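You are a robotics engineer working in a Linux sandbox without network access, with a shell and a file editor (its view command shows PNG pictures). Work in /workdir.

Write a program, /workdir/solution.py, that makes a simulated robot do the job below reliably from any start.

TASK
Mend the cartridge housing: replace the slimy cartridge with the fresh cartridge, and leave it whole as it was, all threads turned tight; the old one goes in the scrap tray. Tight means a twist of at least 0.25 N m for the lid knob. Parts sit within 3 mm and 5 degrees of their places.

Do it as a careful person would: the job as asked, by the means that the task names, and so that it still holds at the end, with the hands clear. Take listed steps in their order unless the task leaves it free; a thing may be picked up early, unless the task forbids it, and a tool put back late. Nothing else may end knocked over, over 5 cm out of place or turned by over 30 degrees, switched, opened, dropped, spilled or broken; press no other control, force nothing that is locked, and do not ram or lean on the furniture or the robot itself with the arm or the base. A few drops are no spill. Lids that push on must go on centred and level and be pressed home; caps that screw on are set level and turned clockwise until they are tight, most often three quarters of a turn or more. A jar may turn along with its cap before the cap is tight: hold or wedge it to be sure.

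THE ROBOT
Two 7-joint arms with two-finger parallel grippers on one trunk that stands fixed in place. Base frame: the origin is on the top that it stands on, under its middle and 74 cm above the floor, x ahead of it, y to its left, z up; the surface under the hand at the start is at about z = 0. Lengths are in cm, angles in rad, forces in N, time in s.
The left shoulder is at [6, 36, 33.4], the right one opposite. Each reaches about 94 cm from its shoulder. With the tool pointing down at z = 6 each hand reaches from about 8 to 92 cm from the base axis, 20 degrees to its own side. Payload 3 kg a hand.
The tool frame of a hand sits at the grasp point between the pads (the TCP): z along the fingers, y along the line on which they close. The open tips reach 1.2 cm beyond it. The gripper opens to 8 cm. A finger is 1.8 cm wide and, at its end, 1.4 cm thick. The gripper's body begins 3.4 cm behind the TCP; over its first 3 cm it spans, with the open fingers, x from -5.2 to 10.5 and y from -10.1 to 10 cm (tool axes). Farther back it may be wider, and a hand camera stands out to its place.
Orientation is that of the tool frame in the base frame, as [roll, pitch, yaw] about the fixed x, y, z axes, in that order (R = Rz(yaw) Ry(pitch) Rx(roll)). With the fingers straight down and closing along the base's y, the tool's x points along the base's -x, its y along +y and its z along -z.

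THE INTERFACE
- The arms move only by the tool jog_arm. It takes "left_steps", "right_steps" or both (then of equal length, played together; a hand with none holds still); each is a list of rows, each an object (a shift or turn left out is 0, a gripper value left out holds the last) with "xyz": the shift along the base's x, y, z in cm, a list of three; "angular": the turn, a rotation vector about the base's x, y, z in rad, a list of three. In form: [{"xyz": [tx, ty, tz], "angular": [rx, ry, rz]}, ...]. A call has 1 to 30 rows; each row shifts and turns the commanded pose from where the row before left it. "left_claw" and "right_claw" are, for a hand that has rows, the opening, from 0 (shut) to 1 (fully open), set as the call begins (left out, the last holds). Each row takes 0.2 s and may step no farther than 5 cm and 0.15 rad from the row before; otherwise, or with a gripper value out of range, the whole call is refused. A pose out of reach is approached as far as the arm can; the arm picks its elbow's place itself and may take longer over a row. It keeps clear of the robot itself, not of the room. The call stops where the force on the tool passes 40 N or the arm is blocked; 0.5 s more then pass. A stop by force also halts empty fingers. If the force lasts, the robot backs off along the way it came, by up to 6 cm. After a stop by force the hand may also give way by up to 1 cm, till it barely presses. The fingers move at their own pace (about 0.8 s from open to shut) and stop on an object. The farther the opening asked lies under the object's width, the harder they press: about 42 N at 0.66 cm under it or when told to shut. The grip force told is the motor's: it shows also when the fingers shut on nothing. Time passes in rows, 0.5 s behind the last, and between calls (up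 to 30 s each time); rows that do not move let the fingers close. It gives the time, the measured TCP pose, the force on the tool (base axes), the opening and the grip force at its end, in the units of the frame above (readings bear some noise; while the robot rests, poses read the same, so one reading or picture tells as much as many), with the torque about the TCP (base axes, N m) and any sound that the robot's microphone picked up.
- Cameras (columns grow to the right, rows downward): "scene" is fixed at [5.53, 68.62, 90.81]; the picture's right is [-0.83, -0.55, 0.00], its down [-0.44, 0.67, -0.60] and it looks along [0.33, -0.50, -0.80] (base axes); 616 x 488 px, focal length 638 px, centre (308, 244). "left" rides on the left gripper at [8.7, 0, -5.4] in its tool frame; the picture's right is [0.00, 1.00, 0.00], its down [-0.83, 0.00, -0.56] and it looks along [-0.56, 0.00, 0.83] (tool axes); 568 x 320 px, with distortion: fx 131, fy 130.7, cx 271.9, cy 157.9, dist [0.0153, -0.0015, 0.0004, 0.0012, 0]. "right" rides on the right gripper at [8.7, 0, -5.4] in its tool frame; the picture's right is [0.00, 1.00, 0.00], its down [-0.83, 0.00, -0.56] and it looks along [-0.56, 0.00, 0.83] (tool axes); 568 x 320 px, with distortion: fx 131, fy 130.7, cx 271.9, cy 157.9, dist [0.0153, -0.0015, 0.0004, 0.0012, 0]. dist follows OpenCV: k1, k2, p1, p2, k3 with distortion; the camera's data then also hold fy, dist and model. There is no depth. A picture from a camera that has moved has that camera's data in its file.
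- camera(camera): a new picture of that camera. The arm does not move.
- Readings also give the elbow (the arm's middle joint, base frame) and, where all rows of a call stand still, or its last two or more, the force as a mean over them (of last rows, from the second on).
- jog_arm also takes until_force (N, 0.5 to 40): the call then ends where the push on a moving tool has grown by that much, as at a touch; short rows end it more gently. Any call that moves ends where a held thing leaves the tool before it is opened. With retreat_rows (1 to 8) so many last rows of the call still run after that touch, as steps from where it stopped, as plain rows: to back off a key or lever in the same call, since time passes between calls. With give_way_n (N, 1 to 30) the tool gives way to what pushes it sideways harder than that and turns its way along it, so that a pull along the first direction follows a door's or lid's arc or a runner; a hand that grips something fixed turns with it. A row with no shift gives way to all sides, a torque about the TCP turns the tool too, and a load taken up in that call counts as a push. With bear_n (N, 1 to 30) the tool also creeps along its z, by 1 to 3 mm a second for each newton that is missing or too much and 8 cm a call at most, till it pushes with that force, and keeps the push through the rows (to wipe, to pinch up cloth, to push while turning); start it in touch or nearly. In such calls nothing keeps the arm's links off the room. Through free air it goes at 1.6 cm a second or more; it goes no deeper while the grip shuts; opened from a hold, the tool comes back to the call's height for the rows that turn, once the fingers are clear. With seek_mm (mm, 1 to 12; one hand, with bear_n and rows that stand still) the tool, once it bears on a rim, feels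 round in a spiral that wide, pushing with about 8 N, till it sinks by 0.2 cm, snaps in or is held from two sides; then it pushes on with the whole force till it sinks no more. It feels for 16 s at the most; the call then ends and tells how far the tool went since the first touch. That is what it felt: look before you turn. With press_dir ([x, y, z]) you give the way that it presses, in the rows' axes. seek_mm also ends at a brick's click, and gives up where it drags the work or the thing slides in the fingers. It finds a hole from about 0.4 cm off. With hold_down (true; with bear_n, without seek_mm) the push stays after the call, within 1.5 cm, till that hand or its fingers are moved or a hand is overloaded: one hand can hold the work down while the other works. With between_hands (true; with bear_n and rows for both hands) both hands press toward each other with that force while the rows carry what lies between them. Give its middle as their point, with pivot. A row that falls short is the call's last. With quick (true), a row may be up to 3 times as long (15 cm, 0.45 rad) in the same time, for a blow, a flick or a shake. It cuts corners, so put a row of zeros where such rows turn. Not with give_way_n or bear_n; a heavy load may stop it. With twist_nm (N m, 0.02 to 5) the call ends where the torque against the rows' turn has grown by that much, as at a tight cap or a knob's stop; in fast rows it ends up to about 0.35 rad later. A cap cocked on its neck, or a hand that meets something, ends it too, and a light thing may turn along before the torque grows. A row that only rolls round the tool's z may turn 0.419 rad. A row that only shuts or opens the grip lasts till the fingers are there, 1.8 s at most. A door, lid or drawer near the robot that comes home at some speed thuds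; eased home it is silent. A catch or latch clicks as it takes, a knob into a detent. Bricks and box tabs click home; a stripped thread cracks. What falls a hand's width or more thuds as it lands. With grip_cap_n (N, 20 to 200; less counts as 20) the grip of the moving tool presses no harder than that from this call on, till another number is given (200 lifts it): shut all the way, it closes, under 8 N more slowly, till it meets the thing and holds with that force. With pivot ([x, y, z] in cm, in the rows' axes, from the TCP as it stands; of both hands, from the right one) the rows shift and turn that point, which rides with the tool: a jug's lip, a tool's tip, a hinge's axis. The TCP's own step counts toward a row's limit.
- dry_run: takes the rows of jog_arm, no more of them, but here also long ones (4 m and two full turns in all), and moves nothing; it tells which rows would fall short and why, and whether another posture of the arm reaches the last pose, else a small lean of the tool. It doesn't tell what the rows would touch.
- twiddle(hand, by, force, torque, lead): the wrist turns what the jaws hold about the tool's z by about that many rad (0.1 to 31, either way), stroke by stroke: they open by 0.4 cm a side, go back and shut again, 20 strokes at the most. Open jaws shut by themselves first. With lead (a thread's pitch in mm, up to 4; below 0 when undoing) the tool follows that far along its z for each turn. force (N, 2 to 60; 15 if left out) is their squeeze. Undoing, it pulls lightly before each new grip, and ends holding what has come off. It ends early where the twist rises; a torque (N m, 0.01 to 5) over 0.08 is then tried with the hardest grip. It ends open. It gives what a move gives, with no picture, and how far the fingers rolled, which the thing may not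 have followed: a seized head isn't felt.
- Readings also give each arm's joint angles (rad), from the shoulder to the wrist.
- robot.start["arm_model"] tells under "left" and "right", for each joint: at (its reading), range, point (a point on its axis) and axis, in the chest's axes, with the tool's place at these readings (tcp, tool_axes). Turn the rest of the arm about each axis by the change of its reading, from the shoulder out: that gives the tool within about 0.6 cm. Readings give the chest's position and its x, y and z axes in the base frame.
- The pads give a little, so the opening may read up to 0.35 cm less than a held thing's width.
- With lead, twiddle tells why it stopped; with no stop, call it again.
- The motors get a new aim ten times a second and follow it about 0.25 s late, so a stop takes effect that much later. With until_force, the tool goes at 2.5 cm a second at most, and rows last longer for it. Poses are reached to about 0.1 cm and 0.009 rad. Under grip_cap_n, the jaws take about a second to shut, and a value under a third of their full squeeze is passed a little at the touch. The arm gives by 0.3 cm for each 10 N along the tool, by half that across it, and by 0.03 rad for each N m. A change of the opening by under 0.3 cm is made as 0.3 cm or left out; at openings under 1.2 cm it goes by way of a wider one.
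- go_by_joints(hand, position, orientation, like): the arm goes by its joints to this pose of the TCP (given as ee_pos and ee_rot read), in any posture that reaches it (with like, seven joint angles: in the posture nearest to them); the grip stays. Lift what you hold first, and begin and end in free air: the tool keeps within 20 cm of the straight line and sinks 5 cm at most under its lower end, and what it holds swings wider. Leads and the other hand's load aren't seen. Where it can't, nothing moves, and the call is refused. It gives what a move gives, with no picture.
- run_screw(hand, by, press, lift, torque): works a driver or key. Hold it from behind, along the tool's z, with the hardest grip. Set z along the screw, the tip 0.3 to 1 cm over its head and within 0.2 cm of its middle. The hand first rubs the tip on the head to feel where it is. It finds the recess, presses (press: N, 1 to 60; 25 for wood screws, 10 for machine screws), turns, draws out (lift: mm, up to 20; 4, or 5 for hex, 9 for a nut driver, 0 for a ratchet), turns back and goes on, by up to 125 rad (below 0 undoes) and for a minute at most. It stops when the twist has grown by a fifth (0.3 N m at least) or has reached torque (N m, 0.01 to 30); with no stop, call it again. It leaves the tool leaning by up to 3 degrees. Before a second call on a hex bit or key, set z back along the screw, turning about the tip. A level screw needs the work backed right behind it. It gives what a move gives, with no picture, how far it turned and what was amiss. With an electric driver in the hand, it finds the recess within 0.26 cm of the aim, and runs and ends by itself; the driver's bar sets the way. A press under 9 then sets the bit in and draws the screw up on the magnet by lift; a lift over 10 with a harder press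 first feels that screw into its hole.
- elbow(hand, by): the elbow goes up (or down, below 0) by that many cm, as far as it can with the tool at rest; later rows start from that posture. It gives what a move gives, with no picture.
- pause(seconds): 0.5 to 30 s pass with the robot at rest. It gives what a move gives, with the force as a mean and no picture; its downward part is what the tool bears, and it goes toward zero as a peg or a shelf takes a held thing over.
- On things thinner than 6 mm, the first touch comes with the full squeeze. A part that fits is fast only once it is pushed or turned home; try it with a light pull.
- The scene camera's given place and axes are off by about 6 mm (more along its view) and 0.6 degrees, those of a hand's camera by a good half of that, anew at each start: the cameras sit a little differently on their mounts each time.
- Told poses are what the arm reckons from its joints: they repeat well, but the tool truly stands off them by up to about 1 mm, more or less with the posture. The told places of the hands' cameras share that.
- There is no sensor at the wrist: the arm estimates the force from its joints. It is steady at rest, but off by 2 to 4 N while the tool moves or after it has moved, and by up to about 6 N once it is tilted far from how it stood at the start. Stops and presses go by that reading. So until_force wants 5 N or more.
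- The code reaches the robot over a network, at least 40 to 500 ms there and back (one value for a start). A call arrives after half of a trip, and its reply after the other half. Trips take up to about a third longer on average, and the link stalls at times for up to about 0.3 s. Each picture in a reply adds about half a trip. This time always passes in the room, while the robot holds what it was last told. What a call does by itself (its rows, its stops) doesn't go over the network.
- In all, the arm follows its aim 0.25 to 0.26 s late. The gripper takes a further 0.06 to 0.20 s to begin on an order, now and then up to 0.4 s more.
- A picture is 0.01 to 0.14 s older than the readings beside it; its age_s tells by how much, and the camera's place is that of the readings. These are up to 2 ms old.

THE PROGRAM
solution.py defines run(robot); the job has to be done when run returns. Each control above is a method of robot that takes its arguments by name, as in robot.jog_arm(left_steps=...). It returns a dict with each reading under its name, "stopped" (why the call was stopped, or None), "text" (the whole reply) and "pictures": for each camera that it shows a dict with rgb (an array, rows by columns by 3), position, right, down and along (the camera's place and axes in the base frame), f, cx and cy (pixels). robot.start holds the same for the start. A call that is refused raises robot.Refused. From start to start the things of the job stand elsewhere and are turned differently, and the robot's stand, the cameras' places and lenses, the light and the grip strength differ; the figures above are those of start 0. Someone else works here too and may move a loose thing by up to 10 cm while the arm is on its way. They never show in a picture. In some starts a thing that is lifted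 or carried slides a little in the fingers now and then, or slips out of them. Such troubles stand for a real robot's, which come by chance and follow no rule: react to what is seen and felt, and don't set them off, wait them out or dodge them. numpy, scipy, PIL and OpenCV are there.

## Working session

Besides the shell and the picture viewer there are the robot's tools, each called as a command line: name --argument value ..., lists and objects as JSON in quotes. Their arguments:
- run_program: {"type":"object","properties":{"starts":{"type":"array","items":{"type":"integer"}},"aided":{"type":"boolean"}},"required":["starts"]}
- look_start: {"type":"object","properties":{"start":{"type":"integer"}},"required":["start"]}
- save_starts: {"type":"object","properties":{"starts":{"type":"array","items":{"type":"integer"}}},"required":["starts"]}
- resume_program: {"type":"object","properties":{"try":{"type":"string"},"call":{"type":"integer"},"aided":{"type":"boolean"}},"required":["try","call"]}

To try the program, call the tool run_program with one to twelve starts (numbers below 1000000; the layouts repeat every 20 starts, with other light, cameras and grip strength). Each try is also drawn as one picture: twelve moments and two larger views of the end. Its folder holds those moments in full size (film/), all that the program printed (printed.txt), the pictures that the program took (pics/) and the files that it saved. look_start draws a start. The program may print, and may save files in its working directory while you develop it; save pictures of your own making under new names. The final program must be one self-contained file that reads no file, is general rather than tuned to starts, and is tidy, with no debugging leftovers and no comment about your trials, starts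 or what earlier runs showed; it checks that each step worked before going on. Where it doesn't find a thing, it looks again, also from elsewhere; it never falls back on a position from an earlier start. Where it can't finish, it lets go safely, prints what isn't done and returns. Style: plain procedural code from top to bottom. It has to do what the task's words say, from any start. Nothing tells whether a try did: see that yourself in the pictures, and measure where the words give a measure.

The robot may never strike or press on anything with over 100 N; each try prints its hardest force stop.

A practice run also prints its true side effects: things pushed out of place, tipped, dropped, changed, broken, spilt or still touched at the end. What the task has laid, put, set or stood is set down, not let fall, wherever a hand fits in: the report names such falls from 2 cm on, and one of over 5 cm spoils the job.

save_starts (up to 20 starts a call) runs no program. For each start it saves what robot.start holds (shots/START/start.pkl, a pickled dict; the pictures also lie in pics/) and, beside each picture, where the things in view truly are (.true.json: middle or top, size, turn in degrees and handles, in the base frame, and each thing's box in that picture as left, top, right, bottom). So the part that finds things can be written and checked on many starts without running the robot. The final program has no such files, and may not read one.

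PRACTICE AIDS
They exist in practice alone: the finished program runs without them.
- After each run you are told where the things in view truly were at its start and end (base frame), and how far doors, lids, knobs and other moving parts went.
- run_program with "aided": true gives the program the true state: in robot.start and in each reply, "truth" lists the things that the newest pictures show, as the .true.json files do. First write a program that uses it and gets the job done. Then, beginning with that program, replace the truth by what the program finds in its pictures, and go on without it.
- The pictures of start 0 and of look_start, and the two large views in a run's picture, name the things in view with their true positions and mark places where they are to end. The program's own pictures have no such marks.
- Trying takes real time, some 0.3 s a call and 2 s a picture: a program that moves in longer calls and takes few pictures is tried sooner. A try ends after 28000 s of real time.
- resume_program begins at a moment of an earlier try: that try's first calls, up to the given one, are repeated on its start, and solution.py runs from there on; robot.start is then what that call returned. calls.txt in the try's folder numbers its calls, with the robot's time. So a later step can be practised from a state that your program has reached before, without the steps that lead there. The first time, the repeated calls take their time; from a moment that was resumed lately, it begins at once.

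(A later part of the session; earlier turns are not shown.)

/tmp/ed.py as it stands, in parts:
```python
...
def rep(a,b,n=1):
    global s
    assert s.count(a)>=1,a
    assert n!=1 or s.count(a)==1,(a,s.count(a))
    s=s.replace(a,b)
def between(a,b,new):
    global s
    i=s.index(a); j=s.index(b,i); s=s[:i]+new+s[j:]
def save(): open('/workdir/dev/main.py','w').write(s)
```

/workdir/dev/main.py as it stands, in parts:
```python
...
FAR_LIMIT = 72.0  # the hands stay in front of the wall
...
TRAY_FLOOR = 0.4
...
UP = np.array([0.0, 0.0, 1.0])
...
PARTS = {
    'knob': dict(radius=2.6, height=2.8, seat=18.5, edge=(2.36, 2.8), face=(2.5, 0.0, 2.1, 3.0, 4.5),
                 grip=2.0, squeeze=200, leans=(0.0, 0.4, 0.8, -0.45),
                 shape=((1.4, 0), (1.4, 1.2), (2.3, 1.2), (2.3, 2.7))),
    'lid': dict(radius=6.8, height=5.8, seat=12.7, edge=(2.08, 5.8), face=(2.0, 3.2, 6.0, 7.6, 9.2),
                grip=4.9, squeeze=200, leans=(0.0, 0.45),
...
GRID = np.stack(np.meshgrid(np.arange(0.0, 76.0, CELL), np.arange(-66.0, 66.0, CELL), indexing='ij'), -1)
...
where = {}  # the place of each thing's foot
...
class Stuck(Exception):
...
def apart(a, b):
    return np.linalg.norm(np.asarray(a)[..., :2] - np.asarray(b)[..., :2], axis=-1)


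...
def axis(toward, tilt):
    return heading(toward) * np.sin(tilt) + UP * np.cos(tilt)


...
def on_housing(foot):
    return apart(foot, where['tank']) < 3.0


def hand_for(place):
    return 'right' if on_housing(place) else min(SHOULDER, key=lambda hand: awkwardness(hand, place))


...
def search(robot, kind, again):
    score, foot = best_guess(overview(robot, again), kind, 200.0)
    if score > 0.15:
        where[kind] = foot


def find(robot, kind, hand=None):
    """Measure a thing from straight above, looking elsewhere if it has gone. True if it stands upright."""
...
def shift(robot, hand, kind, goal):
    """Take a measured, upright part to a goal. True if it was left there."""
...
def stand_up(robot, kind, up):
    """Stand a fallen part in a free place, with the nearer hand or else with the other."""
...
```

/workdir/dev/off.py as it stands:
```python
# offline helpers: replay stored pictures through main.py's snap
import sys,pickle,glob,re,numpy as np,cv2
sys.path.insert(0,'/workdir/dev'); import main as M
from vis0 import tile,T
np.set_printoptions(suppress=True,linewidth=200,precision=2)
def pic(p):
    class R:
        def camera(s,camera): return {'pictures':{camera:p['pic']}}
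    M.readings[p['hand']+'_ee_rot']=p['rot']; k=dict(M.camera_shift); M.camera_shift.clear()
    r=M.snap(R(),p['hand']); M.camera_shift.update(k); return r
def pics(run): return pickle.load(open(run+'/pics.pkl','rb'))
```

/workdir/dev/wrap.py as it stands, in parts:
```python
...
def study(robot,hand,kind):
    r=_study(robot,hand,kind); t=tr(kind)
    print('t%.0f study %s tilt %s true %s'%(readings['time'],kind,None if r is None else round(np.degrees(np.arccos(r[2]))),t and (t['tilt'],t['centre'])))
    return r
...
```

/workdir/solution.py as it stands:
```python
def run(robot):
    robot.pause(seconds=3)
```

```bash
cd /workdir; sed -n 330,680p dev/main.py
```

```text
    v = picture['fy'] * (y * gain + p1 * (r2 + 2 * y * y) + 2 * p2 * x * y) + picture['cy']
    return u.astype(np.float32), v.astype(np.float32)


def sample(picture, image, points):
    """The values of an image, laid over the picture, at points in the room."""
    return cv2.remap(image.astype(np.float32), *project(picture, points), cv2.INTER_LINEAR, borderValue=0)


def snap(robot, hand):
    """A picture from a hand, with its colours measured against the table's."""
    picture = dict(robot.camera(camera=hand)['pictures'][hand])
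    tool = Rotation.from_euler('xyz', readings[hand + '_ee_rot'])
    picture['position'] = picture['position'] + tool.apply(camera_shift.get(hand, np.zeros(3)))
    rgb = picture['rgb'].astype(np.float32)
    v, u = np.indices(rgb.shape[:2]) - np.array([picture['cy'], picture['cx']])[:, None, None]
    picture['open'] = (v < 22) | ((v < 85) & (np.abs(u) < 40))  # not behind the gripper
    table = plane(0.0)[40:240:4, 84:444:4]
    colours = sample(picture, rgb, table)[sample(picture, picture['open'], table) > 0.99] + 0.1
    brightness = colours.mean(1, keepdims=True)
    rgb /= np.median(colours / brightness, axis=0) * np.median(brightness)
    red, green, blue = cv2.split(cv2.GaussianBlur(rgb, (0, 0), 1.0))
    total = red + green + blue + 0.05
    picture['rgb'] = rgb
    picture['hue'] = np.dstack([(red - green) / total, (green - blue) / total, total / 3])
    return picture


def coloured(picture, kind):
    low, high = COLOURS[kind]
    return ((picture['hue'] > low) & (picture['hue'] < high)).all(-1) & picture['open']


def disc(outer, inner=0.0):
    steps = np.arange(-int(outer / CELL), int(outer / CELL) + 1) * CELL
    radius = np.hypot(*np.meshgrid(steps, steps))
    return ((radius >= inner) & (radius <= outer)).astype(np.uint8)


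def ring_mean(values, inner, outer):
    ring = disc(outer, inner).astype(np.float32)
    return cv2.filter2D(values, -1, ring / ring.sum(), borderType=cv2.BORDER_CONSTANT)


def likeness(picture, kind, foot_z):
    """For each cell of the table, how much the picture looks like that thing being there."""
    height, *rings = PARTS[kind]['face']
    colour = sample(picture, coloured(picture, kind), plane(foot_z + height))
    standing = ring_mean(colour, *rings[:2]) - ring_mean(colour, *rings[2:])
    if PARTS[kind] is not CARTRIDGE or foot_z > 0:
        return standing
    # On its side, a cartridge shows little more of its colour than the rims of its ends.
    ends = ring_mean(sample(picture, coloured(picture, kind), plane(CARTRIDGE['radius'])), 0.0, 7.0)
    return np.maximum(standing, 0.45 * np.tanh(14 * ring_mean(ends, 0.0, 4.0)))


def sighting(pictures, kind, foot_z, allowed=True):
    """The score and the place of the best match of a thing among the allowed cells."""
    score = np.mean([likeness(picture, kind, foot_z) for picture in pictures], axis=0) * allowed
    best = np.unravel_index(np.argmax(score), score.shape)
    return score[best], at(GRID[best], foot_z)


def outline(picture, kind, foot):
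    """Fit a part's round edge, seen from above: its foot and a lobe's heading, or None."""
    radius, height = PARTS[kind]['edge']
    middle = foot + [0, 0, height]
    radii = radius + np.arange(-0.7, 0.71, 0.04)
    terms = np.stack([1 + 0 * TURN, np.cos(TURN), np.sin(TURN), np.cos(6 * TURN), np.sin(6 * TURN)], 1)
    image = picture['rgb'] @ np.array(CONTRAST[kind], np.float32)
    for _ in range(5):
        values = cv2.GaussianBlur(sample(picture, image, circles(middle, radii)), (0, 0), 0.7, sigmaY=1.5)
        fall = np.maximum(values[:-1] - values[1:], 0)
        steep = (fall / (fall.max(0) + 1e-9)) ** 4 + 1e-9
        edge = (radii[1:] - 0.02) @ steep / steep.sum(0)
        trust = np.ones(len(TURN))
        for _ in range(6):
            fit = np.linalg.lstsq(terms * trust[:, None], edge * trust, rcond=None)[0]
            miss = edge - terms @ fit
            trust = 1 / np.hypot(1, miss / 0.05)
        middle = middle + [fit[1], fit[2], 0]
    if np.mean(np.abs(miss) < 0.12) < 0.66:
        return None
    middle = picture['position'] + (middle - picture['position']) * radius / fit[0]
    return middle - [0, 0, height], np.arctan2(fit[4], fit[3]) / 6


def resting(kind, place, up):
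    """The foot of a part with this axis whose middle is over a place on a surface."""
    foot = place - up * PARTS[kind]['height'] / 2
    foot[2] = place[2] + max(radius * np.hypot(*up[:2]) - height * up[2] for radius, height in PARTS[kind]['shape'])
    return foot


def silhouette(picture, kind, foot, up):
    """The pixels in which a picture would show a part's colour."""
    radii, heights = np.transpose(PARTS[kind]['shape'])
    turn = Rotation.from_euler('ZY', [np.arctan2(up[1], up[0]), np.arccos(up[2])]).as_matrix()
    upright = circles(np.outer(heights, UP)[:, None], radii)[:, ::3]
    rings = (np.stack(project(picture, foot + upright @ turn.T), -1) * 16).astype(np.int32)
    eye = (picture['position'] - foot) @ up
    mask = np.zeros(picture['open'].shape, np.uint8)
    for index in np.argsort(-np.maximum(heights[:-1] - eye, eye - heights[1:])):
        cv2.fillConvexPoly(mask, cv2.convexHull(np.vstack(rings[index:index + 2])),
                           int(index != PARTS[kind].get('pleats')), shift=4)
    return mask


def lie_of(pictures, kind, place):
    """Match a part near a place to some pictures: its foot, its axis and the share that matches."""
    masks = [coloured(picture, kind).astype(np.uint8) for picture in pictures]
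    seen = [picture['open'].astype(np.uint8) for picture in pictures]

    def lie(guess):
        up = axis(*guess[3:])
        return resting(kind, place + guess[:3], up), up

    def counts(guess):
        drawn = [silhouette(picture, kind, *lie(guess)) for picture in pictures]
        return [sum(cv2.countNonZero(a & b) for a, b in zip(drawn, layers)) for layers in (masks, seen)]

    def mismatch(guess):
        hits, area = counts(guess)
        return area - 2 * hits

    near = [(-PARTS[kind]['radius'], PARTS[kind]['radius'])] * 2 + [(0.0, 1.2)]
    fits = [differential_evolution(mismatch, near + [(toward - 1.0, toward + 1.0), tilts], strategy='randtobest1bin',
                                   maxiter=50, popsize=7, recombination=0.9, tol=0, seed=0, polish=False)
            for toward in TURN[::18] for tilts in ((0.0, 1.3), (1.3, 2.0), (2.0, np.pi))]
    guess = min(fits, key=lambda fit: fit.fun).x
    hits, area = counts(guess)
    return (*lie(guess), hits / max(area, 1))


def tray_outline(picture, foot):
    """The foot of the square tray near a place, or None."""
    yellow = (sample(picture, coloured(picture, 'tray'), plane(3.0)) > 0.5) & (apart(GRID, foot) < 12.5)
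    if not yellow.any():
        return None
    middle, sides, _ = cv2.minAreaRect(GRID[yellow].astype(np.float32))
    return (at(middle, 0.0), 0.0) if 12.5 < min(sides) and max(sides) < 17.5 else None


# Finding things

def view_from(robot, hand, xy, heights, lean=LEAN, liked_yaw=None, side=None, used=()):
    """A picture from above a point, or from off to one side, at a yaw not used yet and as low as there is room."""
    targets = [(at(xy, z) + (0.0 if side is None else 11.0 * heading(yaw + side))
                - attitude(yaw, lean).apply(CAMERA_IN_TOOL), yaw, lean)
               for z in heights for yaw in yaws(hand, xy) if all(abs(yaw - old) > 0.65 for old in used)]
    go(robot, hand, targets, liked_yaw)
    return snap(robot, hand)


def look_at(robot, hand, kind, **wishes):
    low = 36.0 if kind == 'tray' or apart(where[kind], where['tank']) < 8 else PARTS[kind]['height'] + 17.0
    return view_from(robot, hand, where[kind], (low, low + 10.0), **wishes)


def overview(robot, again=False):
    """Two pictures of the whole table; when looking again, from other places."""
    places = ((32.0, -34.0), (30.0, 4.0)) if again else ((42.0, -24.0), (40.0, 8.0))
    return [view_from(robot, 'right', xy, (54.0,), 0.35, 0.0) for xy in places]


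def survey(robot):
    """Find the housing by its knob, the fresh cartridge and the tray, and map the other clutter."""
    pictures = []
    for again in (False, True):
        pictures += overview(robot, again)
        seen = {kind: sighting(pictures, kind, z)
                for kind, z in (('knob', PARTS['knob']['seat']), ('fresh cartridge', 0.0), ('tray', 0.0))}
        if min(score for score, _ in seen.values()) > 0.55:
            break
    for kind, (score, foot) in seen.items():
        if score < 0.2:
            raise Stuck('the %s is not to be seen' % kind)
        where[kind] = foot
    mounted.extend(['old cartridge', 'lid', 'knob'])
    note_housing(where['knob'])
    busy = np.min([clutter_in(picture) for picture in pictures], axis=0)
    # What is neither table nor a known thing counts as a heap with steep sides.
    busy = cv2.dilate(busy, disc(2.0))
    room['clutter'] = np.minimum(4.5 * CELL * cv2.distanceTransform(busy, cv2.DIST_L2, 5), 27.0)


def clutter_in(picture):
    """The cells where a picture shows neither bare table nor a known thing; small gaps are closed."""
    odd = sample(picture, picture['open'] & ~coloured(picture, 'table'), plane(0.0)) > 0.5
    eye = picture['position']
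    for kind, radius, top in (('tank', 13.0, 6.0), ('tank', 8.0, 21.0), ('fresh cartridge', 6.0, 12.5),
                              ('tray', 11.0, 3.0)):
        for scale in eye[2] / (eye[2] - np.linspace(0.0, top, 6)):
            odd &= apart(GRID, eye + (where[kind] - eye) * scale) > radius * scale
    odd = cv2.morphologyEx(cv2.medianBlur(odd.astype(np.uint8), 7), cv2.MORPH_CLOSE, disc(7.0))
    return odd | (sample(picture, picture['open'], plane(0.0)) < 0.5)


def note_housing(xy):
    where['tank'] = at(xy, 0.0)
    for kind in mounted:
        where[kind] = at(xy, PARTS[kind]['seat'])


def best_guess(pictures, kind, reach):
    """The score and the place of the best match within reach of where a thing was."""
    near = apart(GRID, where[kind]) < reach
    if kind in mounted or kind == 'tank':
        return sighting(pictures, kind, PARTS[kind]['seat'], near)
    from_tank = apart(GRID, where['tank'])
    guesses = [sighting(pictures, kind, 0.0, near & (from_tank > 8.0) & (room['clutter'] < 9.0))]
    if kind != 'tray':
        guesses.append(sighting(pictures, kind, PARTS[kind]['seat'], near & (from_tank < 3.0)))
    return max(guesses, key=lambda guess: guess[0])


def measure(picture, kind, foot):
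    return tray_outline(picture, foot) if kind == 'tray' else outline(picture, kind, foot)


def top_part():
    return mounted[-1] if mounted and mounted[-1] in ('knob', 'lid') else 'tank'


def calibrate(robot, hand):
    """Measure the error of a hand's camera: seen from three sides, the housing must stay put."""
    kind = top_part()
    for _ in range(3):
        terms, seen, used = [], [], []
        for turn in MIDDLE_YAW[hand] * np.array([0.6, -0.45, -1.5]):
            picture = look_at(robot, hand, kind, liked_yaw=bearing(hand, where['tank']) + turn, used=used)
            used.append(pose(hand)[1])
            score, foot = best_guess([picture], kind, 13.0)
            fit = measure(picture, kind, foot) if score > 0.3 else None
            if fit:
                note_housing(fit[0])
                tool = Rotation.from_euler('xyz', readings[hand + '_ee_rot']).as_matrix()
                terms.append(np.hstack([np.eye(3, 2), -tool]))
                seen.append(fit[0] - [0, 0, PARTS[kind]['seat']])
        if len(seen) == 3:
            fit, miss = np.linalg.lstsq(np.vstack(terms), np.hstack(seen), rcond=None)[:2]
            if len(miss) and miss[0] < 0.2 ** 2:
                camera_shift[hand] = fit[2:]
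                note_housing(fit[:2])
                return
        park(robot, hand)
    raise Stuck('the housing cannot be measured')


def search(robot, kind, again):
    score, foot = best_guess(overview(robot, again), kind, 200.0)
    if score > 0.15:
        where[kind] = foot


def find(robot, kind, hand=None):
    """Measure a thing from straight above, looking elsewhere if it has gone. True if it stands upright."""
    searches = misses = 0
    for _ in range(10):
        eye = hand or hand_for(where[kind])
        if eye not in camera_shift:
            calibrate(robot, eye)
        picture = look_at(robot, eye, kind)
        score, foot = best_guess([picture], kind, 25.0)
        if score < 0.3:
            if searches == 2:
                break
            search(robot, kind, searches > 0)
            searches += 1
            continue
        fit = measure(picture, kind, foot)
        if fit is None or fit[0][2] < -0.7:
            where[kind] = foot
            misses += 1
            if misses == 3:
                return False
            continue
        foot, lobe[kind] = fit
        play = 0.3 if kind == 'knob' else 0.45
        foot[2] = next((z for z in (0.0, PARTS[kind]['seat']) if -0.7 < foot[2] - z < play), foot[2])
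        if kind != 'tray' and apart(foot, where['tray']) < 6.0 and foot[2] < 1.0:
            foot[2] = TRAY_FLOOR
        if kind in mounted or kind == 'tank':
            note_housing(foot)
        where[kind] = foot
        if apart(foot, picture['position']) < 1.5:
            return True
    raise Stuck('the %s is not to be found' % kind)


def study(robot, hand, kind):
    """Look at a fallen part from three sides. Notes its foot and tells its axis."""
    middle = bearing(hand, where[kind]) + MIDDLE_YAW[hand]
    pictures = [look_at(robot, hand, kind, liked_yaw=middle + side, side=side) for side in (-1.2, 0.0, 1.2)]
    foot, up, share = lie_of(pictures, kind, at(where[kind], 0.0))
    if share < 0.45:
        return None
    where[kind] = foot
    return up


def free_spot(hand, kind):
    """A bare place near a part where a hand can set it aside."""
    busy = room['clutter'] > 0
    for name, foot in where.items():
        if name != kind:
            busy = busy | (apart(GRID, foot) < PARTS[name]['radius'] + (3.0 if name == 'tank' else 0.0))
    if kind != 'fresh cartridge':
        busy = busy | (off_line(GRID, where['fresh cartridge'], where['tank']) < 3.0)
    free = CELL * cv2.distanceTransform((~busy).astype(np.uint8), cv2.DIST_L2, 5) - PARTS[kind]['radius']
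    usable = (free > 2.0) & (GRID[..., 0] > 24) & (GRID[..., 0] < FAR_LIMIT - 16)
    if not usable.any():
        raise Stuck('there is no room to set the %s aside' % kind)
    cost = (apart(GRID, where[kind]) + 4 * np.maximum(6.0 - free, 0) + 2 * awkwardness(hand, GRID)
            + 3 * np.maximum(22.0 - apart(GRID, where['tank']), 0)
            + 6 * np.maximum(38.0 - apart(GRID, SHOULDER[hand]), 0))
    return at(GRID[usable][np.argmin(cost[usable])], 0.0)


# Handling things

def grip_pose(kind, foot, up, yaw, lean, aside=0.14):
    """The hand's pose on a part. A leaning hand keeps a little aside, for the tank's rod."""
    place = foot + up * PARTS[kind]['grip'] + heading(yaw) * aside * lean
    return at(place, max(place[2], 1.8)), yaw, lean


def slant(up, yaw, lean):
    """How far a part's axis leans towards one finger of a hand, and how much more than the hand it leans back."""
    x, y, z = attitude(yaw, lean).inv().apply(up)
    return abs(np.arcsin(y)), np.arctan2(-x, -z)


def tilt_left(up, yaw, lean):
    """The least tilt with which a hand can set down a part that it takes so."""
    across, skew = slant(up, yaw, lean)
    return np.arccos(np.cos(across) * np.cos(skew + np.clip(-skew, *SWING)))


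def grips(hand, kind, up):
    """The yaws and leans at which a hand can take a part with this axis."""
    foot = where[kind]
    if up[2] > 0.99:
        choice = yaws(hand, foot, lobe[kind] + np.pi / 6, np.pi / 3) if kind == 'knob' else yaws(hand, foot)
        return [(yaw, lean) for yaw in choice for lean in PARTS[kind]['leans'][:1 if on_housing(foot) else None]]
    every = [(yaw, lean) for yaw in yaws(hand, foot, np.arctan2(up[1], up[0])) for lean in np.arange(-0.75, 1.1, 0.15)]
    return [grip for grip in every if kind == 'knob' or (np.abs(slant(up, *grip)) < (0.3, 1.3)).all()]


def reach_for(robot, hand, targets, kind, up, opening):
    """Lower the open hand to the best of some poses on a part. True if it got there."""
```

```bash
cd /workdir; sed -n 680,1100p dev/main.py; cat dev/wrap.py; cat /tmp/ed.py; cat dev/g.sh
```

```text
    """Lower the open hand to the best of some poses on a part. True if it got there."""
    park(robot, other(hand))
    start = pose(hand)
    way = best_way(robot, hand, targets,
                   lambda target: way_over(start, target) + [target, raised(target, target[0][2] + 22.0)],
                   kind, bearing(hand, where['tank']) if kind in ('knob', 'lid') else start[1],
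                   lambda yaw, lean: 30 * tilt_left(up, yaw, lean))
    if way is None:
        park(robot, hand)
        return False
    if move(robot, hand, way[:2], grip_cap_n=PARTS[kind]['squeeze'], **{hand + '_claw': opening / 8.0}):
        feel_down(robot, hand, way[2])
        if np.linalg.norm(pose(hand)[0] - way[2][0]) < 0.5:
            return True
    barred.append(way[2])
    return False


def surround(robot, hand, kind, up=UP):
    """Put the open fingers round a part that has just been measured. True if they got there."""
    foot = where[kind]
    targets = [grip_pose(kind, foot, up, yaw, lean, 0.7) for yaw, lean in grips(hand, kind, up)]
    if not reach_for(robot, hand, targets, kind, up, 6.4 if on_housing(foot) and 'cartridge' in kind else 7.2):
        return False
    move(robot, hand, [grip_pose(kind, foot, up, *pose(hand)[1:])])
    return True


def turn_knob(robot, hand, sense, **options):
    """Turn the knob up (-1) or down (1) its rod till it stops. Tells why it did."""
    for _ in range(9):
        place, yaw, _ = pose(hand)
        move(robot, hand, [(at(place, PARTS['knob']['seat'] + PARTS['knob']['grip'] + 0.2), yaw, 0.0)])
        readings.update(robot.twiddle(hand=hand, by=7 * sense, force=20, lead=1.25 * sense, **options))
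        if readings['stopped'] and (sense > 0 or 'come off' in readings['stopped']):
            return readings['stopped']
    return ''


def pick(robot, hand, kind, up):
    """Grip a part that has just been measured; the knob is undone from its rod. True if it is held."""
    if surround(robot, hand, kind, up):
        if kind != 'knob' or not on_housing(where[kind]) or turn_knob(robot, hand, -1):
            jaws(robot, hand, 0.0)
            if holds(hand):
                return True
    let_go(robot, hand)
    return False


def let_go(robot, hand):
    if readings[hand + '_finger_gap'] < 6.0:
        jaws(robot, hand, 6.4)
    place, yaw, lean = pose(hand)
    move(robot, hand, [(place + heading(yaw) * 0.7 * lean + [0, 0, 5.0], yaw, lean)], 2.0)


def carry_way(kind, start, target):
    """The way of a held part up, across and down to the target."""
    part = PARTS[kind]
    sweep = part['radius'] + 2.0 + part['grip'] * min(abs(target[2] - start[2]), 1.0)
    z = max(tallest(start[0], target[0], sweep, kind) + part['grip'] + 1.8,
            tallest(start[0], target[0], 13.0, kind) + 2.0, start[0][2] + 2.0)
    return [raised(start, z), raised(target, z), target]


def lower(robot, hand, target):
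    """Lower a held part till it rests. Tells how far above the target that is."""
    place, yaw, lean = target
    if feel_down(robot, hand, (place + [0, 0, 2.0], yaw, lean)) and holds(hand):
        feel_down(robot, hand, (place - [0, 0, 1.0], yaw, lean), 0.25)
    return pose(hand)[0][2] - place[2]


def set_down(robot, hand, kind, goal, skew):
    """Take a held part, which leans by skew more than the hand, to a goal. True if it rests there."""
    start = pose(hand)
    lean = np.clip(-skew, *SWING)
    axes = {yaw: axis(yaw, lean + skew) for yaw in yaws(hand, goal, start[1])}
    targets = [grip_pose(kind, resting(kind, goal, up), up, yaw, lean) for yaw, up in axes.items()]
    way = best_way(robot, hand, targets, lambda target: carry_way(kind, start, target), kind, start[1])
    if way is None or not move(robot, hand, way[:-1], 3.0) or not holds(hand):
        return False
    high = lower(robot, hand, way[-1])
    if not on_housing(goal):
        return holds(hand) and high < 1.8
    if 0.35 < high < 2.5 and holds(hand):
        readings.update(robot.jog_arm(**{hand + '_steps': [STILL] * 3}, bear_n=10, seek_mm=4, press_dir=[0, 0, -1]))
        high = pose(hand)[0][2] - way[-1][0][2]
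    return holds(hand) and -0.6 < high < (0.45 if kind == 'knob' else 1.3)


def deliver(robot, hand, kind, goal, up):
    """Leave a held part at a goal, or else in a free place. True if it was left at the goal."""
    skew = slant(up, *pose(hand)[1:])[1]
    for attempt in range(4):
        spot = free_spot(hand, kind) if attempt else goal
        done = set_down(robot, hand, kind, spot, skew)
        if done or not holds(hand):
            where[kind] = spot.copy() if done else at(pose(hand)[0], 0.0)
            let_go(robot, hand)
            return done and not attempt
        if spot[2] == 0.0:
            room['clutter'][apart(GRID, spot) < PARTS[kind]['radius']] = 6.0
    raise Stuck('the %s cannot be set down' % kind)


def shift(robot, hand, kind, goal):
    """Take a measured, upright part to a goal. True if it was left there."""
    if not pick(robot, hand, kind, UP):
        return False
    if kind in mounted:
        mounted.remove(kind)
    return deliver(robot, hand, kind, goal, UP)


def stand_up(robot, kind, up):
    """Stand a fallen part in a free place, with the nearer hand or else with the other."""
    near = hand_for(where[kind])
    for hand in (near, other(near)):
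        if pick(robot, hand, kind, up):
            deliver(robot, hand, kind, free_spot(hand, kind), up)
            return


def find_upright(robot, kind, hand=None):
    """Measure a thing. A part that has fallen over is first stood up."""
    for attempt in range(8):
        if find(robot, kind, hand):
            return
        if 'shape' in PARTS[kind] and kind not in mounted:
            up = study(robot, hand_for(where[kind]), kind)
            if up is None:
                search(robot, kind, attempt % 2)
            elif not (kind == 'lid' and up[2] < 0):
                stand_up(robot, kind, up)
    raise Stuck('the %s does not stand upright' % kind)


# The steps of the job

def set_aside(robot, kind):
    for _ in range(6):
        find_upright(robot, kind)
        if where[kind][2] < 0.2 and apart(where[kind], where['tank']) > PARTS[kind]['radius'] + 9.0:
            return
        hand = hand_for(where[kind])
        shift(robot, hand, kind, free_spot(hand, kind))
    raise Stuck('the %s cannot be taken off' % kind)


def scrap(robot, kind):
    for _ in range(6):
        find_upright(robot, 'tray')
        hand = hand_for(where['tray'] if on_housing(where[kind]) else where[kind])
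        find_upright(robot, kind, hand)
        if apart(where[kind], where['tray']) < 3.2 and where[kind][2] < 1.0:
            return
        if not shift(robot, hand, kind, where['tray'] + [0, 0, TRAY_FLOOR]):
            find_upright(robot, kind)
    raise Stuck('the %s cannot be put into the tray' % kind)


def seat(robot, kind):
    """Put a part into its place in the housing; the knob comes to rest on the start of its thread."""
    slack = THREAD if kind == 'knob' else 0.0
    for _ in range(6):
        hand = hand_for(where[kind])
        find_upright(robot, top_part(), hand)
        goal = at(where['tank'], PARTS[kind]['seat'] + slack)
        find_upright(robot, kind)
        done = shift(robot, hand_for(where[kind]), kind, goal)
        find_upright(robot, kind, hand if done else None)
        if apart(where[kind], goal) < 0.25 + slack / 2 and abs(where[kind][2] - goal[2]) <= slack:
            return
        if kind != 'fresh cartridge' and on_housing(where[kind]):
            set_aside(robot, kind)
    raise Stuck('the %s does not go into its place' % kind)


def tighten(robot, hand, kind):
    """Run the knob down its rod. True if a further twist no longer moves it and it sits on the lid."""
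    tight = False
    for _ in range(3):
        if not find(robot, kind, hand) or not on_housing(where[kind]):
            return False
        if tight:
            return where[kind][2] == PARTS[kind]['seat']
        if surround(robot, hand, kind) and turn_knob(robot, hand, 1, torque=0.5):
            readings.update(robot.twiddle(hand=hand, by=0.6, force=20, lead=1.25, torque=0.45))
            tight = 'torque asked for' in (readings['stopped'] or '') and readings['fingers rolled'] < 0.25
        let_go(robot, hand)
    return False


def fit(robot, kind):
    for _ in range(3):
        seat(robot, kind)
        if kind != 'knob' or tighten(robot, 'right', kind):
            mounted.append(kind)
            return
        set_aside(robot, kind)
    raise Stuck('the %s does not turn tight' % kind)


def run(robot):
    readings.update(robot.start)
    steps = [('take the knob off', set_aside, 'knob'), ('take the lid off', set_aside, 'lid'),
             ('scrap the old cartridge', scrap, 'old cartridge'), ('put the fresh cartridge in', fit, 'fresh cartridge'),
             ('put the lid on', fit, 'lid'), ('turn the knob tight', fit, 'knob')]
    try:
        survey(robot)
        while steps:
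            _, action, kind = steps[0]
            action(robot, kind)
            steps.pop(0)
        print('Done: the fresh cartridge is in, the knob is tight and the old cartridge is in the tray.')
    except (Stuck, robot.Refused) as trouble:
        print('Stopped: %s. Not done: %s.' % (trouble, ', '.join(words for words, _, _ in steps)))
    for hand in ('left', 'right'):
        try:
            if holds(hand):
                place, yaw, lean = pose(hand)
                feel_down(robot, hand, (at(place, 1.0), yaw, lean))
                let_go(robot, hand)
            park(robot, hand)
        except (Stuck, robot.Refused) as trouble:
            print('The %s hand is not parked: %s.' % (hand, trouble))


# ---- dev wrapper
import pickle, traceback, time as _time
LOG=open('log.txt','w'); PICS=[]; DEPTH=[0]
NAME={'knob':'lid knob','fresh cartridge':'fresh cartridge','old cartridge':'slimy cartridge','lid':'housing lid','tank':'housing tank','tray':'scrap tray'}
def _f(x):
    if isinstance(x,np.ndarray): return str(np.round(x,2).tolist()) if x.size<8 else 'arr'
    if isinstance(x,(float,np.floating)): return '%.2f'%x
    if isinstance(x,dict): return 'pic' if 'rgb' in x else '{..}'
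    if isinstance(x,(list,tuple)): return '('+','.join(_f(y) for y in x[:6])+')' if len(x)<9 else '[%d]'%len(x)
    if callable(x) or hasattr(x,'jog_arm'): return ''
    return str(x)
def log(*a): LOG.write('%6.1f '%readings.get('time',0)+' '*DEPTH[0]+' '.join(str(x) for x in a)+'\n'); LOG.flush()
def tr(kind):
    for x in readings.get('truth') or []:
        if x['name']==NAME.get(kind): return x
def _trace(name,pre=False):
    fn=globals().get(name)
    if fn is None: return
    def w(*a,**k):
        if pre: log('>',name,*[_f(x) for x in a])
        DEPTH[0]+=1
        try: r=fn(*a,**k)
        finally: DEPTH[0]-=1
        extra=''
        if name in('find',):
            t=tr(a[1]); extra='where %s'%_f(where[a[1]])
            if t: extra+=' err %s tilt %s'%(_f(where[a[1]]-np.array(t['centre'][:2]+t['foot_top_z'][:1])),t['tilt'])
        if name=='calibrate': extra=_f(camera_shift[a[1]])
        if name=='study' and r is not None:
            t=tr(a[2]); extra='foot %s tilt %.0f'%(_f(where[a[2]]),np.degrees(np.arccos(r[2])))
            if t: extra+=' centre err %s true tilt %s'%(_f(where[a[2]]+r*PARTS[a[2]]['height']/2-t['centre']),t['tilt'])
        if name in('feel_down','move','jaws','pick','set_down','lower','turn_knob','surround'):
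            h=a[1]; extra='at %s j56 %s gap %s F %s %s %s'%(_f(pose(h)),readings[h+'_joint angles'][4:6],readings[h+'_finger_gap'],readings[h+'_contact_force'],(readings['stopped'] or '')[:110],'')
        if name=='move' and r: return r
        log(name,*([] if pre else [_f(x) for x in a if not(name=='best_way' and isinstance(x,list))]),'->',_f(r),extra)
        return r
    globals()[name]=w
for n in ('find','calibrate','pick','set_down','shift','set_aside','scrap','fit','survey','study','stand_up','turn_over','seat','tighten','surround'): _trace(n,True)
for n in ('best_guess','measure','best_way','feel_down','move','lower','free_spot','turn_knob','lie_of'): _trace(n)
_in_reach=in_reach
def in_reach(robot,hand,way):
    class R:
        def dry_run(s,**k):
            s.r=robot.dry_run(**k); return s.r
    q=R(); r=_in_reach(q,hand,way)
    if not r: log('unreachable',_f(way[-1]),q.r['text'][:200].replace('\n',' '))
    return r
_snap=snap
def snap(robot,hand):
    cam=robot.camera
    class R:
        def camera(s,camera):
            s.r=cam(camera=camera); return s.r
    q=R(); p=_snap(q,hand); readings['truth']=q.r.get('truth')
    raw=dict(q.r['pictures'][hand]); raw['position']=p['position']
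    PICS.append({'tag':'t%.0f'%readings['time'],'hand':hand,'pic':raw,'truth':q.r.get('truth'),'pos':readings[hand+'_ee_pos'],'rot':readings[hand+'_ee_rot']})
    log('snap',len(PICS)-1,hand,_f(p['position']),_f(pose(hand)[1]))
    return p
_set_down=set_down
DROPS={}
RNG=[None]
def set_down(robot,hand,kind,goal,skew):
    key=(kind,bool(on_housing(goal)))
    if DROPS.get(key,0)>0 and abs(skew+pose(hand)[2])<0.1:
        DROPS[key]-=1
        start=pose(hand); way=carry_way(kind,start,grip_pose(kind,goal,UP,start[1],start[2]))
        a,b=way[0][0],way[1][0]; L=np.linalg.norm(b-a); d=RNG[0].uniform(*DROP_AT[kind]); fr=min(d/L,1) if not key[1] else max(1-d/L,0)
        if move(robot,hand,[way[0],(a+(b-a)*fr,start[1],start[2])],3.0):
            jaws(robot,hand,8.0); print('t%.0f DROP %s at %.1f from the housing'%(readings['time'],kind,apart(pose(hand)[0],where['tank'])))
        return False
    r=_set_down(robot,hand,kind,goal,skew)
    if not r: print('t%.0f set_down %s failed, holds %s, at %s, %.1f from the housing'%(readings['time'],kind,holds(hand),_f(pose(hand)[0]),apart(pose(hand)[0],where['tank'])))
    return r
_study=study
def study(robot,hand,kind):
    r=_study(robot,hand,kind); t=tr(kind)
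    print('t%.0f study %s tilt %s true %s'%(readings['time'],kind,None if r is None else round(np.degrees(np.arccos(r[2]))),t and (t['tilt'],t['centre'])))
    return r
_run=run
def run(robot):
    RNG[0]=np.random.default_rng(int(sum(p['rgb'].sum() for n,p in (robot.start.get('pictures') or {}).items() if n=='scene')))
    _el=robot.elbow
    def el(**k):
        log('ELBOW',k,readings[k['hand']+'_elbow'],_f(pose(k['hand']))); return _el(**k)
    _jog=robot.jog_arm
    def jog(**k):
        r=_jog(**k)
        if 'blocked' in (r['stopped'] or ''): print('t%.0f %s'%(r['time'],r['stopped'][:100]))
        return r
    class Rb:
        def __getattr__(s,n): return el if n=='elbow' else jog if n=='jog_arm' else getattr(robot,n)
    try: _run(Rb()); print('end t%.0f'%readings['time'])
    except Exception: print(traceback.format_exc()[-900:])
    finally:
        pickle.dump(PICS,open('pics.pkl','wb')); pickle.dump({'where':where,'room':room,'shift':camera_shift,'mounted':mounted},open('state.pkl','wb'))

# ---- drops
s=open('/workdir/dev/main.py').read()
def rep(a,b,n=1):
    global s
    assert s.count(a)>=1,a
    assert n!=1 or s.count(a)==1,(a,s.count(a))
    s=s.replace(a,b)
def between(a,b,new):
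    global s
    i=s.index(a); j=s.index(b,i); s=s[:i]+new+s[j:]
def save(): open('/workdir/dev/main.py','w').write(s)
g () 
{ 
    echo "== $1";
    awk -v a=$2 -v b=$3 '$1>=a && $1<=b' runs/$R"_start"$1/log.txt | grep -v -E "snap|best_guess|measure|feel_down" | sed 's/stopped in row [0-9]* (\(right\|left\) hand)://; s/the force on the tool changed.*/TOUCH/; s/; the comm.*//' | awk '/unreachable/{n++; if(n<4)print; next}{if(n>3)print "   ..."n; n=0; print}' | cut -c1-250
}
```

```bash
cd /workdir; cp dev/main.py dev/main_v4.py; cat > /tmp/e1.py <<'EOF'
exec(open('/tmp/ed.py').read())
rep("""    usable = (free > 2.0) & (GRID[..., 0] > 24) & (GRID[..., 0] < FAR_LIMIT - 16)
""","""    usable = (free > 2.0) & (GRID[..., 0] > 24) & (GRID[..., 0] < FAR_LIMIT - 16) & (np.abs(GRID[..., 1]) < 56)
""")
between("def find_upright(", "# The steps of the job", '''def scrapped(kind, up):
    middle = where[kind] + up * PARTS[kind]['height'] / 2
    return kind == 'old cartridge' and apart(middle, where['tray']) < 3.2 and middle[2] < 7.5


def find_upright(robot, kind, hand=None):
    """Measure a thing and tell its axis. A part that has fallen over is stood up, unless it is scrapped."""
    for attempt in range(8):
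        if find(robot, kind, hand):
            return UP
        if 'shape' in PARTS[kind] and kind not in mounted:
            up = study(robot, hand_for(where[kind]), kind)
            if up is None:
                search(robot, kind, attempt % 2)
            elif scrapped(kind, up):
                return up
            elif not (kind == 'lid' and up[2] < 0):
                stand_up(robot, kind, up)
    raise Stuck('the %s does not stand upright' % kind)


''')
rep("""        find_upright(robot, kind, hand)
        if apart(where[kind], where['tray']) < 3.2 and where[kind][2] < 1.0:
            return
        if not shift(robot, hand, kind, where['tray'] + [0, 0, TRAY_FLOOR]):
            find_upright(robot, kind)
""","""        if scrapped(kind, find_upright(robot, kind, hand)):
            return
        if not shift(robot, hand, kind, where['tray'] + [0, 0, TRAY_FLOOR]):
            if scrapped(kind, find_upright(robot, kind)):
                return
""")
rep("""        foot[2] = next((z for z in (0.0, PARTS[kind]['seat']) if -0.7 < foot[2] - z < play), foot[2])
""","""        level = PARTS[kind]['seat'] if kind in mounted or on_housing(foot) else 0.0
        if -0.7 < foot[2] - level < play:
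            foot[2] = level
""")
save()
EOF
python3 /tmp/e1.py; cat dev/main.py dev/wrap.py > solution.py; python3 -c "import solution"; cat /tmp/fin.py; ls runs | tail -3
```

```text
import sys; sys.path.insert(0,'/workdir/dev')
from off import *
for r in sorted(glob.glob('runs/%s_*'%sys.argv[1])):
    P=pics(r); last={}
    for p in P:
        for t in [t for t in p['truth'] or [] if 'centre' in t]: last[t['name']]=(t['centre'],t.get('tilt'),p['tag'])
    print(r[5:],*['%s %s %s %s|'%(k.split()[-1] if 'cart' not in k else k[:5],*last[k]) for k in ('housing tank','fresh cartridge','housing lid','lid knob') if k in last])
035_start1
036_start1
037_start2
```

run_program --starts '[100,101,102,103,104,105,106,107,108,109,110,111]'

```text
start 100: the program ran to its end; ended at 631 s after 194 calls; force stops 0; side effects: none; picture: runs/038_start100/film.png
truly, at the start (base frame, cm): fresh cartridge middle [24.7, -15.4, 6.3], turned 170.0 degrees; housing lid middle [35.0, 10.0, 15.6], turned -90.0 degrees; lid knob middle [35.0, 10.0, 19.9], turned -90.0 degrees; scrap top [37.7, 37.7, 0.4], turned -98.0 degrees; leaflet middle [60.5, 34.2, 13.3], turned -85.0 degrees; scrap tray middle [37.7, 37.7, 1.5], turned -98.0 degrees
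truly, at the end (base frame, cm): housing lid middle [35.0, 9.9, 15.6], turned -91.0 degrees; lid knob middle [34.9, 10.0, 19.9], turned -140.0 degrees; slimy cartridge middle [37.8, 37.6, 6.7], turned -150.0 degrees; scrap top [37.7, 37.7, 0.4], turned -98.0 degrees
Done: the fresh cartridge is in, the knob is tight and the old cartridge is in the tray.
end t631

start 101: the program ran to its end; ended at 663 s after 189 calls; force stops 0; side effects: none; picture: runs/038_start101/film.png
truly, at the start (base frame, cm): fresh cartridge middle [42.3, -32.7, 6.3], turned -35.0 degrees; housing lid middle [35.0, 0.0, 15.6], turned -90.0 degrees; lid knob middle [35.0, 0.0, 19.9], turned -90.0 degrees; scrap top [30.9, 29.1, 0.4], turned -72.0 degrees; leaflet middle [59.2, 17.7, 13.3], turned -84.0 degrees
truly, at the end (base frame, cm): housing lid middle [34.9, -0.1, 15.6], turned -90.0 degrees; lid knob middle [34.9, 0.0, 19.9], turned 156.0 degrees; slimy cartridge middle [30.9, 28.9, 6.7], turned -105.0 degrees; scrap top [30.9, 29.1, 0.4], turned -72.0 degrees
Done: the fresh cartridge is in, the knob is tight and the old cartridge is in the tray.
end t663

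start 102: the program ran to its end; ended at 669 s after 185 calls; force stops 0; side effects: none; picture: runs/038_start102/film.png
truly, at the start (base frame, cm): fresh cartridge middle [29.5, -30.2, 6.3], turned -85.0 degrees; housing lid middle [35.0, 0.0, 15.6], turned -90.0 degrees; lid knob middle [35.0, 0.0, 19.9], turned -90.0 degrees; scrap top [34.3, 28.6, 0.4], turned -71.0 degrees; leaflet middle [67.6, 23.0, 13.3], turned -84.0 degrees; housing tank middle [35.0, 0.0, 9.9], turned -90.0 degrees
truly, at the end (base frame, cm): housing lid middle [35.0, -0.1, 15.6], turned -90.0 degrees; lid knob middle [35.0, 0.0, 19.9], turned 153.0 degrees; slimy cartridge middle [34.6, 28.6, 6.7], turned -90.0 degrees; scrap top [34.3, 28.6, 0.4], turned -71.0 degrees
Done: the fresh cartridge is in, the knob is tight and the old cartridge is in the tray.
end t669

start 103: the program ran to its end; ended at 628 s after 190 calls; force stops 0; side effects: none; picture: runs/038_start103/film.png
truly, at the start (base frame, cm): fresh cartridge middle [28.9, -19.4, 6.3], turned -129.0 degrees; housing lid middle [25.0, 5.0, 15.6], turned -90.0 degrees; lid knob middle [25.0, 5.0, 19.9], turned -90.0 degrees; scrap top [24.9, 33.4, 0.4], turned -105.0 degrees; leaflet middle [48.6, 28.9, 13.3], turned -90.0 degrees
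truly, at the end (base frame, cm): housing lid middle [24.9, 4.9, 15.6], turned -89.0 degrees; lid knob middle [25.0, 4.9, 19.9], turned -15.0 degrees; slimy cartridge middle [25.0, 33.2, 6.7], turned -150.0 degrees; scrap top [24.9, 33.4, 0.4], turned -105.0 degrees
Done: the fresh cartridge is in, the knob is tight and the old cartridge is in the tray.
end t628

start 104: the program ran to its end; ended at 656 s after 189 calls; force stops 0; side effects: none; picture: runs/038_start104/film.png
truly, at the start (base frame, cm): fresh cartridge middle [13.4, -12.9, 6.3], turned 24.0 degrees; housing lid middle [30.0, 5.0, 15.6], turned -90.0 degrees; lid knob middle [30.0, 5.0, 19.9], turned -90.0 degrees; scrap top [29.7, 32.2, 0.4], turned -66.0 degrees; leaflet middle [53.7, 21.5, 13.3], turned -96.0 degrees; housing tank middle [30.0, 5.0, 9.9], turned -90.0 degrees
truly, at the end (base frame, cm): fresh cartridge middle [30.1, 4.8, 8.3], turned 53.0 degrees; housing lid middle [30.0, 4.9, 15.6], turned -91.0 degrees; lid knob middle [30.0, 5.0, 19.9], turned -120.0 degrees; slimy cartridge middle [29.7, 32.0, 6.7], turned -105.0 degrees; scrap top [29.7, 32.2, 0.4], turned -66.0 degrees
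Done: the fresh cartridge is in, the knob is tight and the old cartridge is in the tray.
end t656

start 105: the program ran to its end; ended at 671 s after 211 calls; force stops 0; side effects: none; picture: runs/038_start105/film.png
truly, at the start (base frame, cm): fresh cartridge middle [34.5, -32.9, 6.3], turned -110.0 degrees; housing lid middle [25.0, -10.0, 15.6], turned -90.0 degrees; lid knob middle [25.0, -10.0, 19.9], turned -90.0 degrees; scrap top [25.0, 19.9, 0.4], turned -92.0 degrees; leaflet middle [52.4, 25.3, 13.3], turned -101.0 degrees
truly, at the end (base frame, cm): housing lid middle [24.9, -10.1, 15.6], turned -90.0 degrees; lid knob middle [25.0, -10.0, 19.9], turned -139.0 degrees; slimy cartridge middle [25.1, 19.7, 6.7], turned -105.0 degrees; scrap top [25.0, 19.9, 0.4], turned -92.0 degrees
t357 set_down fresh cartridge failed, holds False, at [34.53, -33.02, 21.31], 24.8 from the housing
Done: the fresh cartridge is in, the knob is tight and the old cartridge is in the tray.
end t671

start 106: the program ran to its end; ended at 665 s after 186 calls; force stops 0; side effects: none; picture: runs/038_start106/film.png
truly, at the start (base frame, cm): fresh cartridge middle [17.5, -16.7, 6.3], turned -44.0 degrees; housing lid middle [25.0, 5.0, 15.6], turned -90.0 degrees; lid knob middle [25.0, 5.0, 19.9], turned -90.0 degrees; scrap top [34.0, 32.1, 0.4], turned -103.0 degrees; leaflet middle [56.5, 34.2, 13.3], turned -88.0 degrees
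truly, at the end (base frame, cm): housing lid middle [25.0, 4.9, 15.6], turned -92.0 degrees; lid knob middle [24.9, 4.9, 19.9], turned -6.0 degrees; slimy cartridge middle [34.1, 31.9, 6.7], turned -150.0 degrees; scrap top [34.0, 32.1, 0.4], turned -103.0 degrees
Done: the fresh cartridge is in, the knob is tight and the old cartridge is in the tray.
end t665

start 107: the program ran to its end; ended at 788 s after 249 calls; force stops 0; side effects: none; picture: runs/038_start107/film.png
truly, at the start (base frame, cm): fresh cartridge middle [33.3, -26.4, 6.3], turned -5.0 degrees; housing lid middle [35.0, -5.0, 15.6], turned -90.0 degrees; lid knob middle [35.0, -5.0, 19.9], turned -90.0 degrees; scrap top [30.5, 22.1, 0.4], turned -82.0 degrees; leaflet middle [65.6, 21.1, 13.3], turned -96.0 degrees; scrap tray middle [30.5, 22.1, 1.5], turned -82.0 degrees; housing tank middle [35.0, -5.0, 9.9], turned -90.0 degrees
truly, at the end (base frame, cm): fresh cartridge middle [34.9, -5.2, 8.3], turned -11.0 degrees; housing lid middle [34.9, -5.3, 15.6], turned -94.0 degrees; lid knob middle [35.0, -5.3, 19.9], turned -148.0 degrees; slimy cartridge middle [30.5, 22.1, 6.7], turned -90.0 degrees; scrap top [30.5, 22.1, 0.4], turned -82.0 degrees
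t560 set_down knob failed, holds False, at [46.37, -23.98, 11.14], 21.8 from the housing
Done: the fresh cartridge is in, the knob is tight and the old cartridge is in the tray.
end t788

start 108: the program ran to its end; ended at 664 s after 193 calls; force stops 0; side effects: none; picture: runs/038_start108/film.png
truly, at the start (base frame, cm): fresh cartridge middle [17.7, -20.6, 6.3], turned -121.0 degrees; housing lid middle [30.0, 5.0, 15.6], turned -90.0 degrees; lid knob middle [30.0, 5.0, 19.9], turned -90.0 degrees; scrap top [26.0, 32.4, 0.4], turned -92.0 degrees; leaflet middle [49.8, 42.6, 13.3], turned -94.0 degrees
truly, at the end (base frame, cm): housing lid middle [30.1, 5.0, 15.6], turned -90.0 degrees; lid knob middle [30.0, 5.0, 19.9], turned -134.0 degrees; slimy cartridge middle [26.2, 32.2, 6.7], turned -120.0 degrees; scrap top [26.0, 32.4, 0.4], turned -92.0 degrees
Done: the fresh cartridge is in, the knob is tight and the old cartridge is in the tray.
end t664

start 109: the program ran to its end; ended at 675 s after 193 calls; force stops 0; side effects: none; picture: runs/038_start109/film.png
truly, at the start (base frame, cm): fresh cartridge middle [24.5, -37.9, 6.3], turned 1.0 degrees; housing lid middle [25.0, -10.0, 15.6], turned -90.0 degrees; lid knob middle [25.0, -10.0, 19.9], turned -90.0 degrees; scrap top [20.0, 11.5, 0.4], turned -95.0 degrees; leaflet middle [45.7, 22.6, 13.3], turned -87.0 degrees; housing tank middle [25.0, -10.0, 9.9], turned -90.0 degrees
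truly, at the end (base frame, cm): housing lid middle [25.1, -10.1, 15.6], turned -89.0 degrees; lid knob middle [25.0, -10.0, 19.9], turned 178.0 degrees; slimy cartridge middle [20.0, 11.4, 6.7], turned -90.0 degrees; scrap top [20.0, 11.5, 0.4], turned -95.0 degrees
Done: the fresh cartridge is in, the knob is tight and the old cartridge is in the tray.
end t675

start 110: the program ran to its end; ended at 630 s after 192 calls; force stops 0; side effects: none; picture: runs/038_start110/film.png
truly, at the start (base frame, cm): fresh cartridge middle [38.6, -23.7, 6.3], turned 85.0 degrees; housing lid middle [25.0, -5.0, 15.6], turned -90.0 degrees; lid knob middle [25.0, -5.0, 19.9], turned -90.0 degrees; scrap top [24.7, 22.2, 0.4], turned -112.0 degrees; leaflet middle [47.9, 34.0, 13.3], turned -89.0 degrees
truly, at the end (base frame, cm): housing lid middle [24.9, -5.1, 15.6], turned -88.0 degrees; lid knob middle [25.0, -5.0, 19.9], turned -125.0 degrees; slimy cartridge middle [24.6, 22.0, 6.7], turned -110.0 degrees; scrap top [24.7, 22.2, 0.4], turned -112.0 degrees
Done: the fresh cartridge is in, the knob is tight and the old cartridge is in the tray.
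end t630

start 111: the program ran to its end; ended at 636 s after 189 calls; force stops 0; side effects: none; picture: runs/038_start111/film.png
truly, at the start (base frame, cm): fresh cartridge middle [26.9, -27.2, 6.3], turned 101.0 degrees; housing lid middle [25.0, 0.0, 15.6], turned -90.0 degrees; lid knob middle [25.0, 0.0, 19.9], turned -90.0 degrees; scrap top [25.6, 30.0, 0.4], turned -119.0 degrees; leaflet middle [50.4, 23.3, 13.3], turned -92.0 degrees; scrap tray middle [25.6, 30.0, 1.5], turned -119.0 degrees
truly, at the end (base frame, cm): housing lid middle [24.9, -0.1, 15.6], turned -73.0 degrees; lid knob middle [25.0, -0.1, 19.9], turned -3.0 degrees; slimy cartridge middle [25.7, 29.9, 6.7], turned -135.0 degrees; scrap top [25.6, 30.0, 0.4], turned -119.0 degrees
Done: the fresh cartridge is in, the knob is tight and the old cartridge is in the tray.
end t636
```

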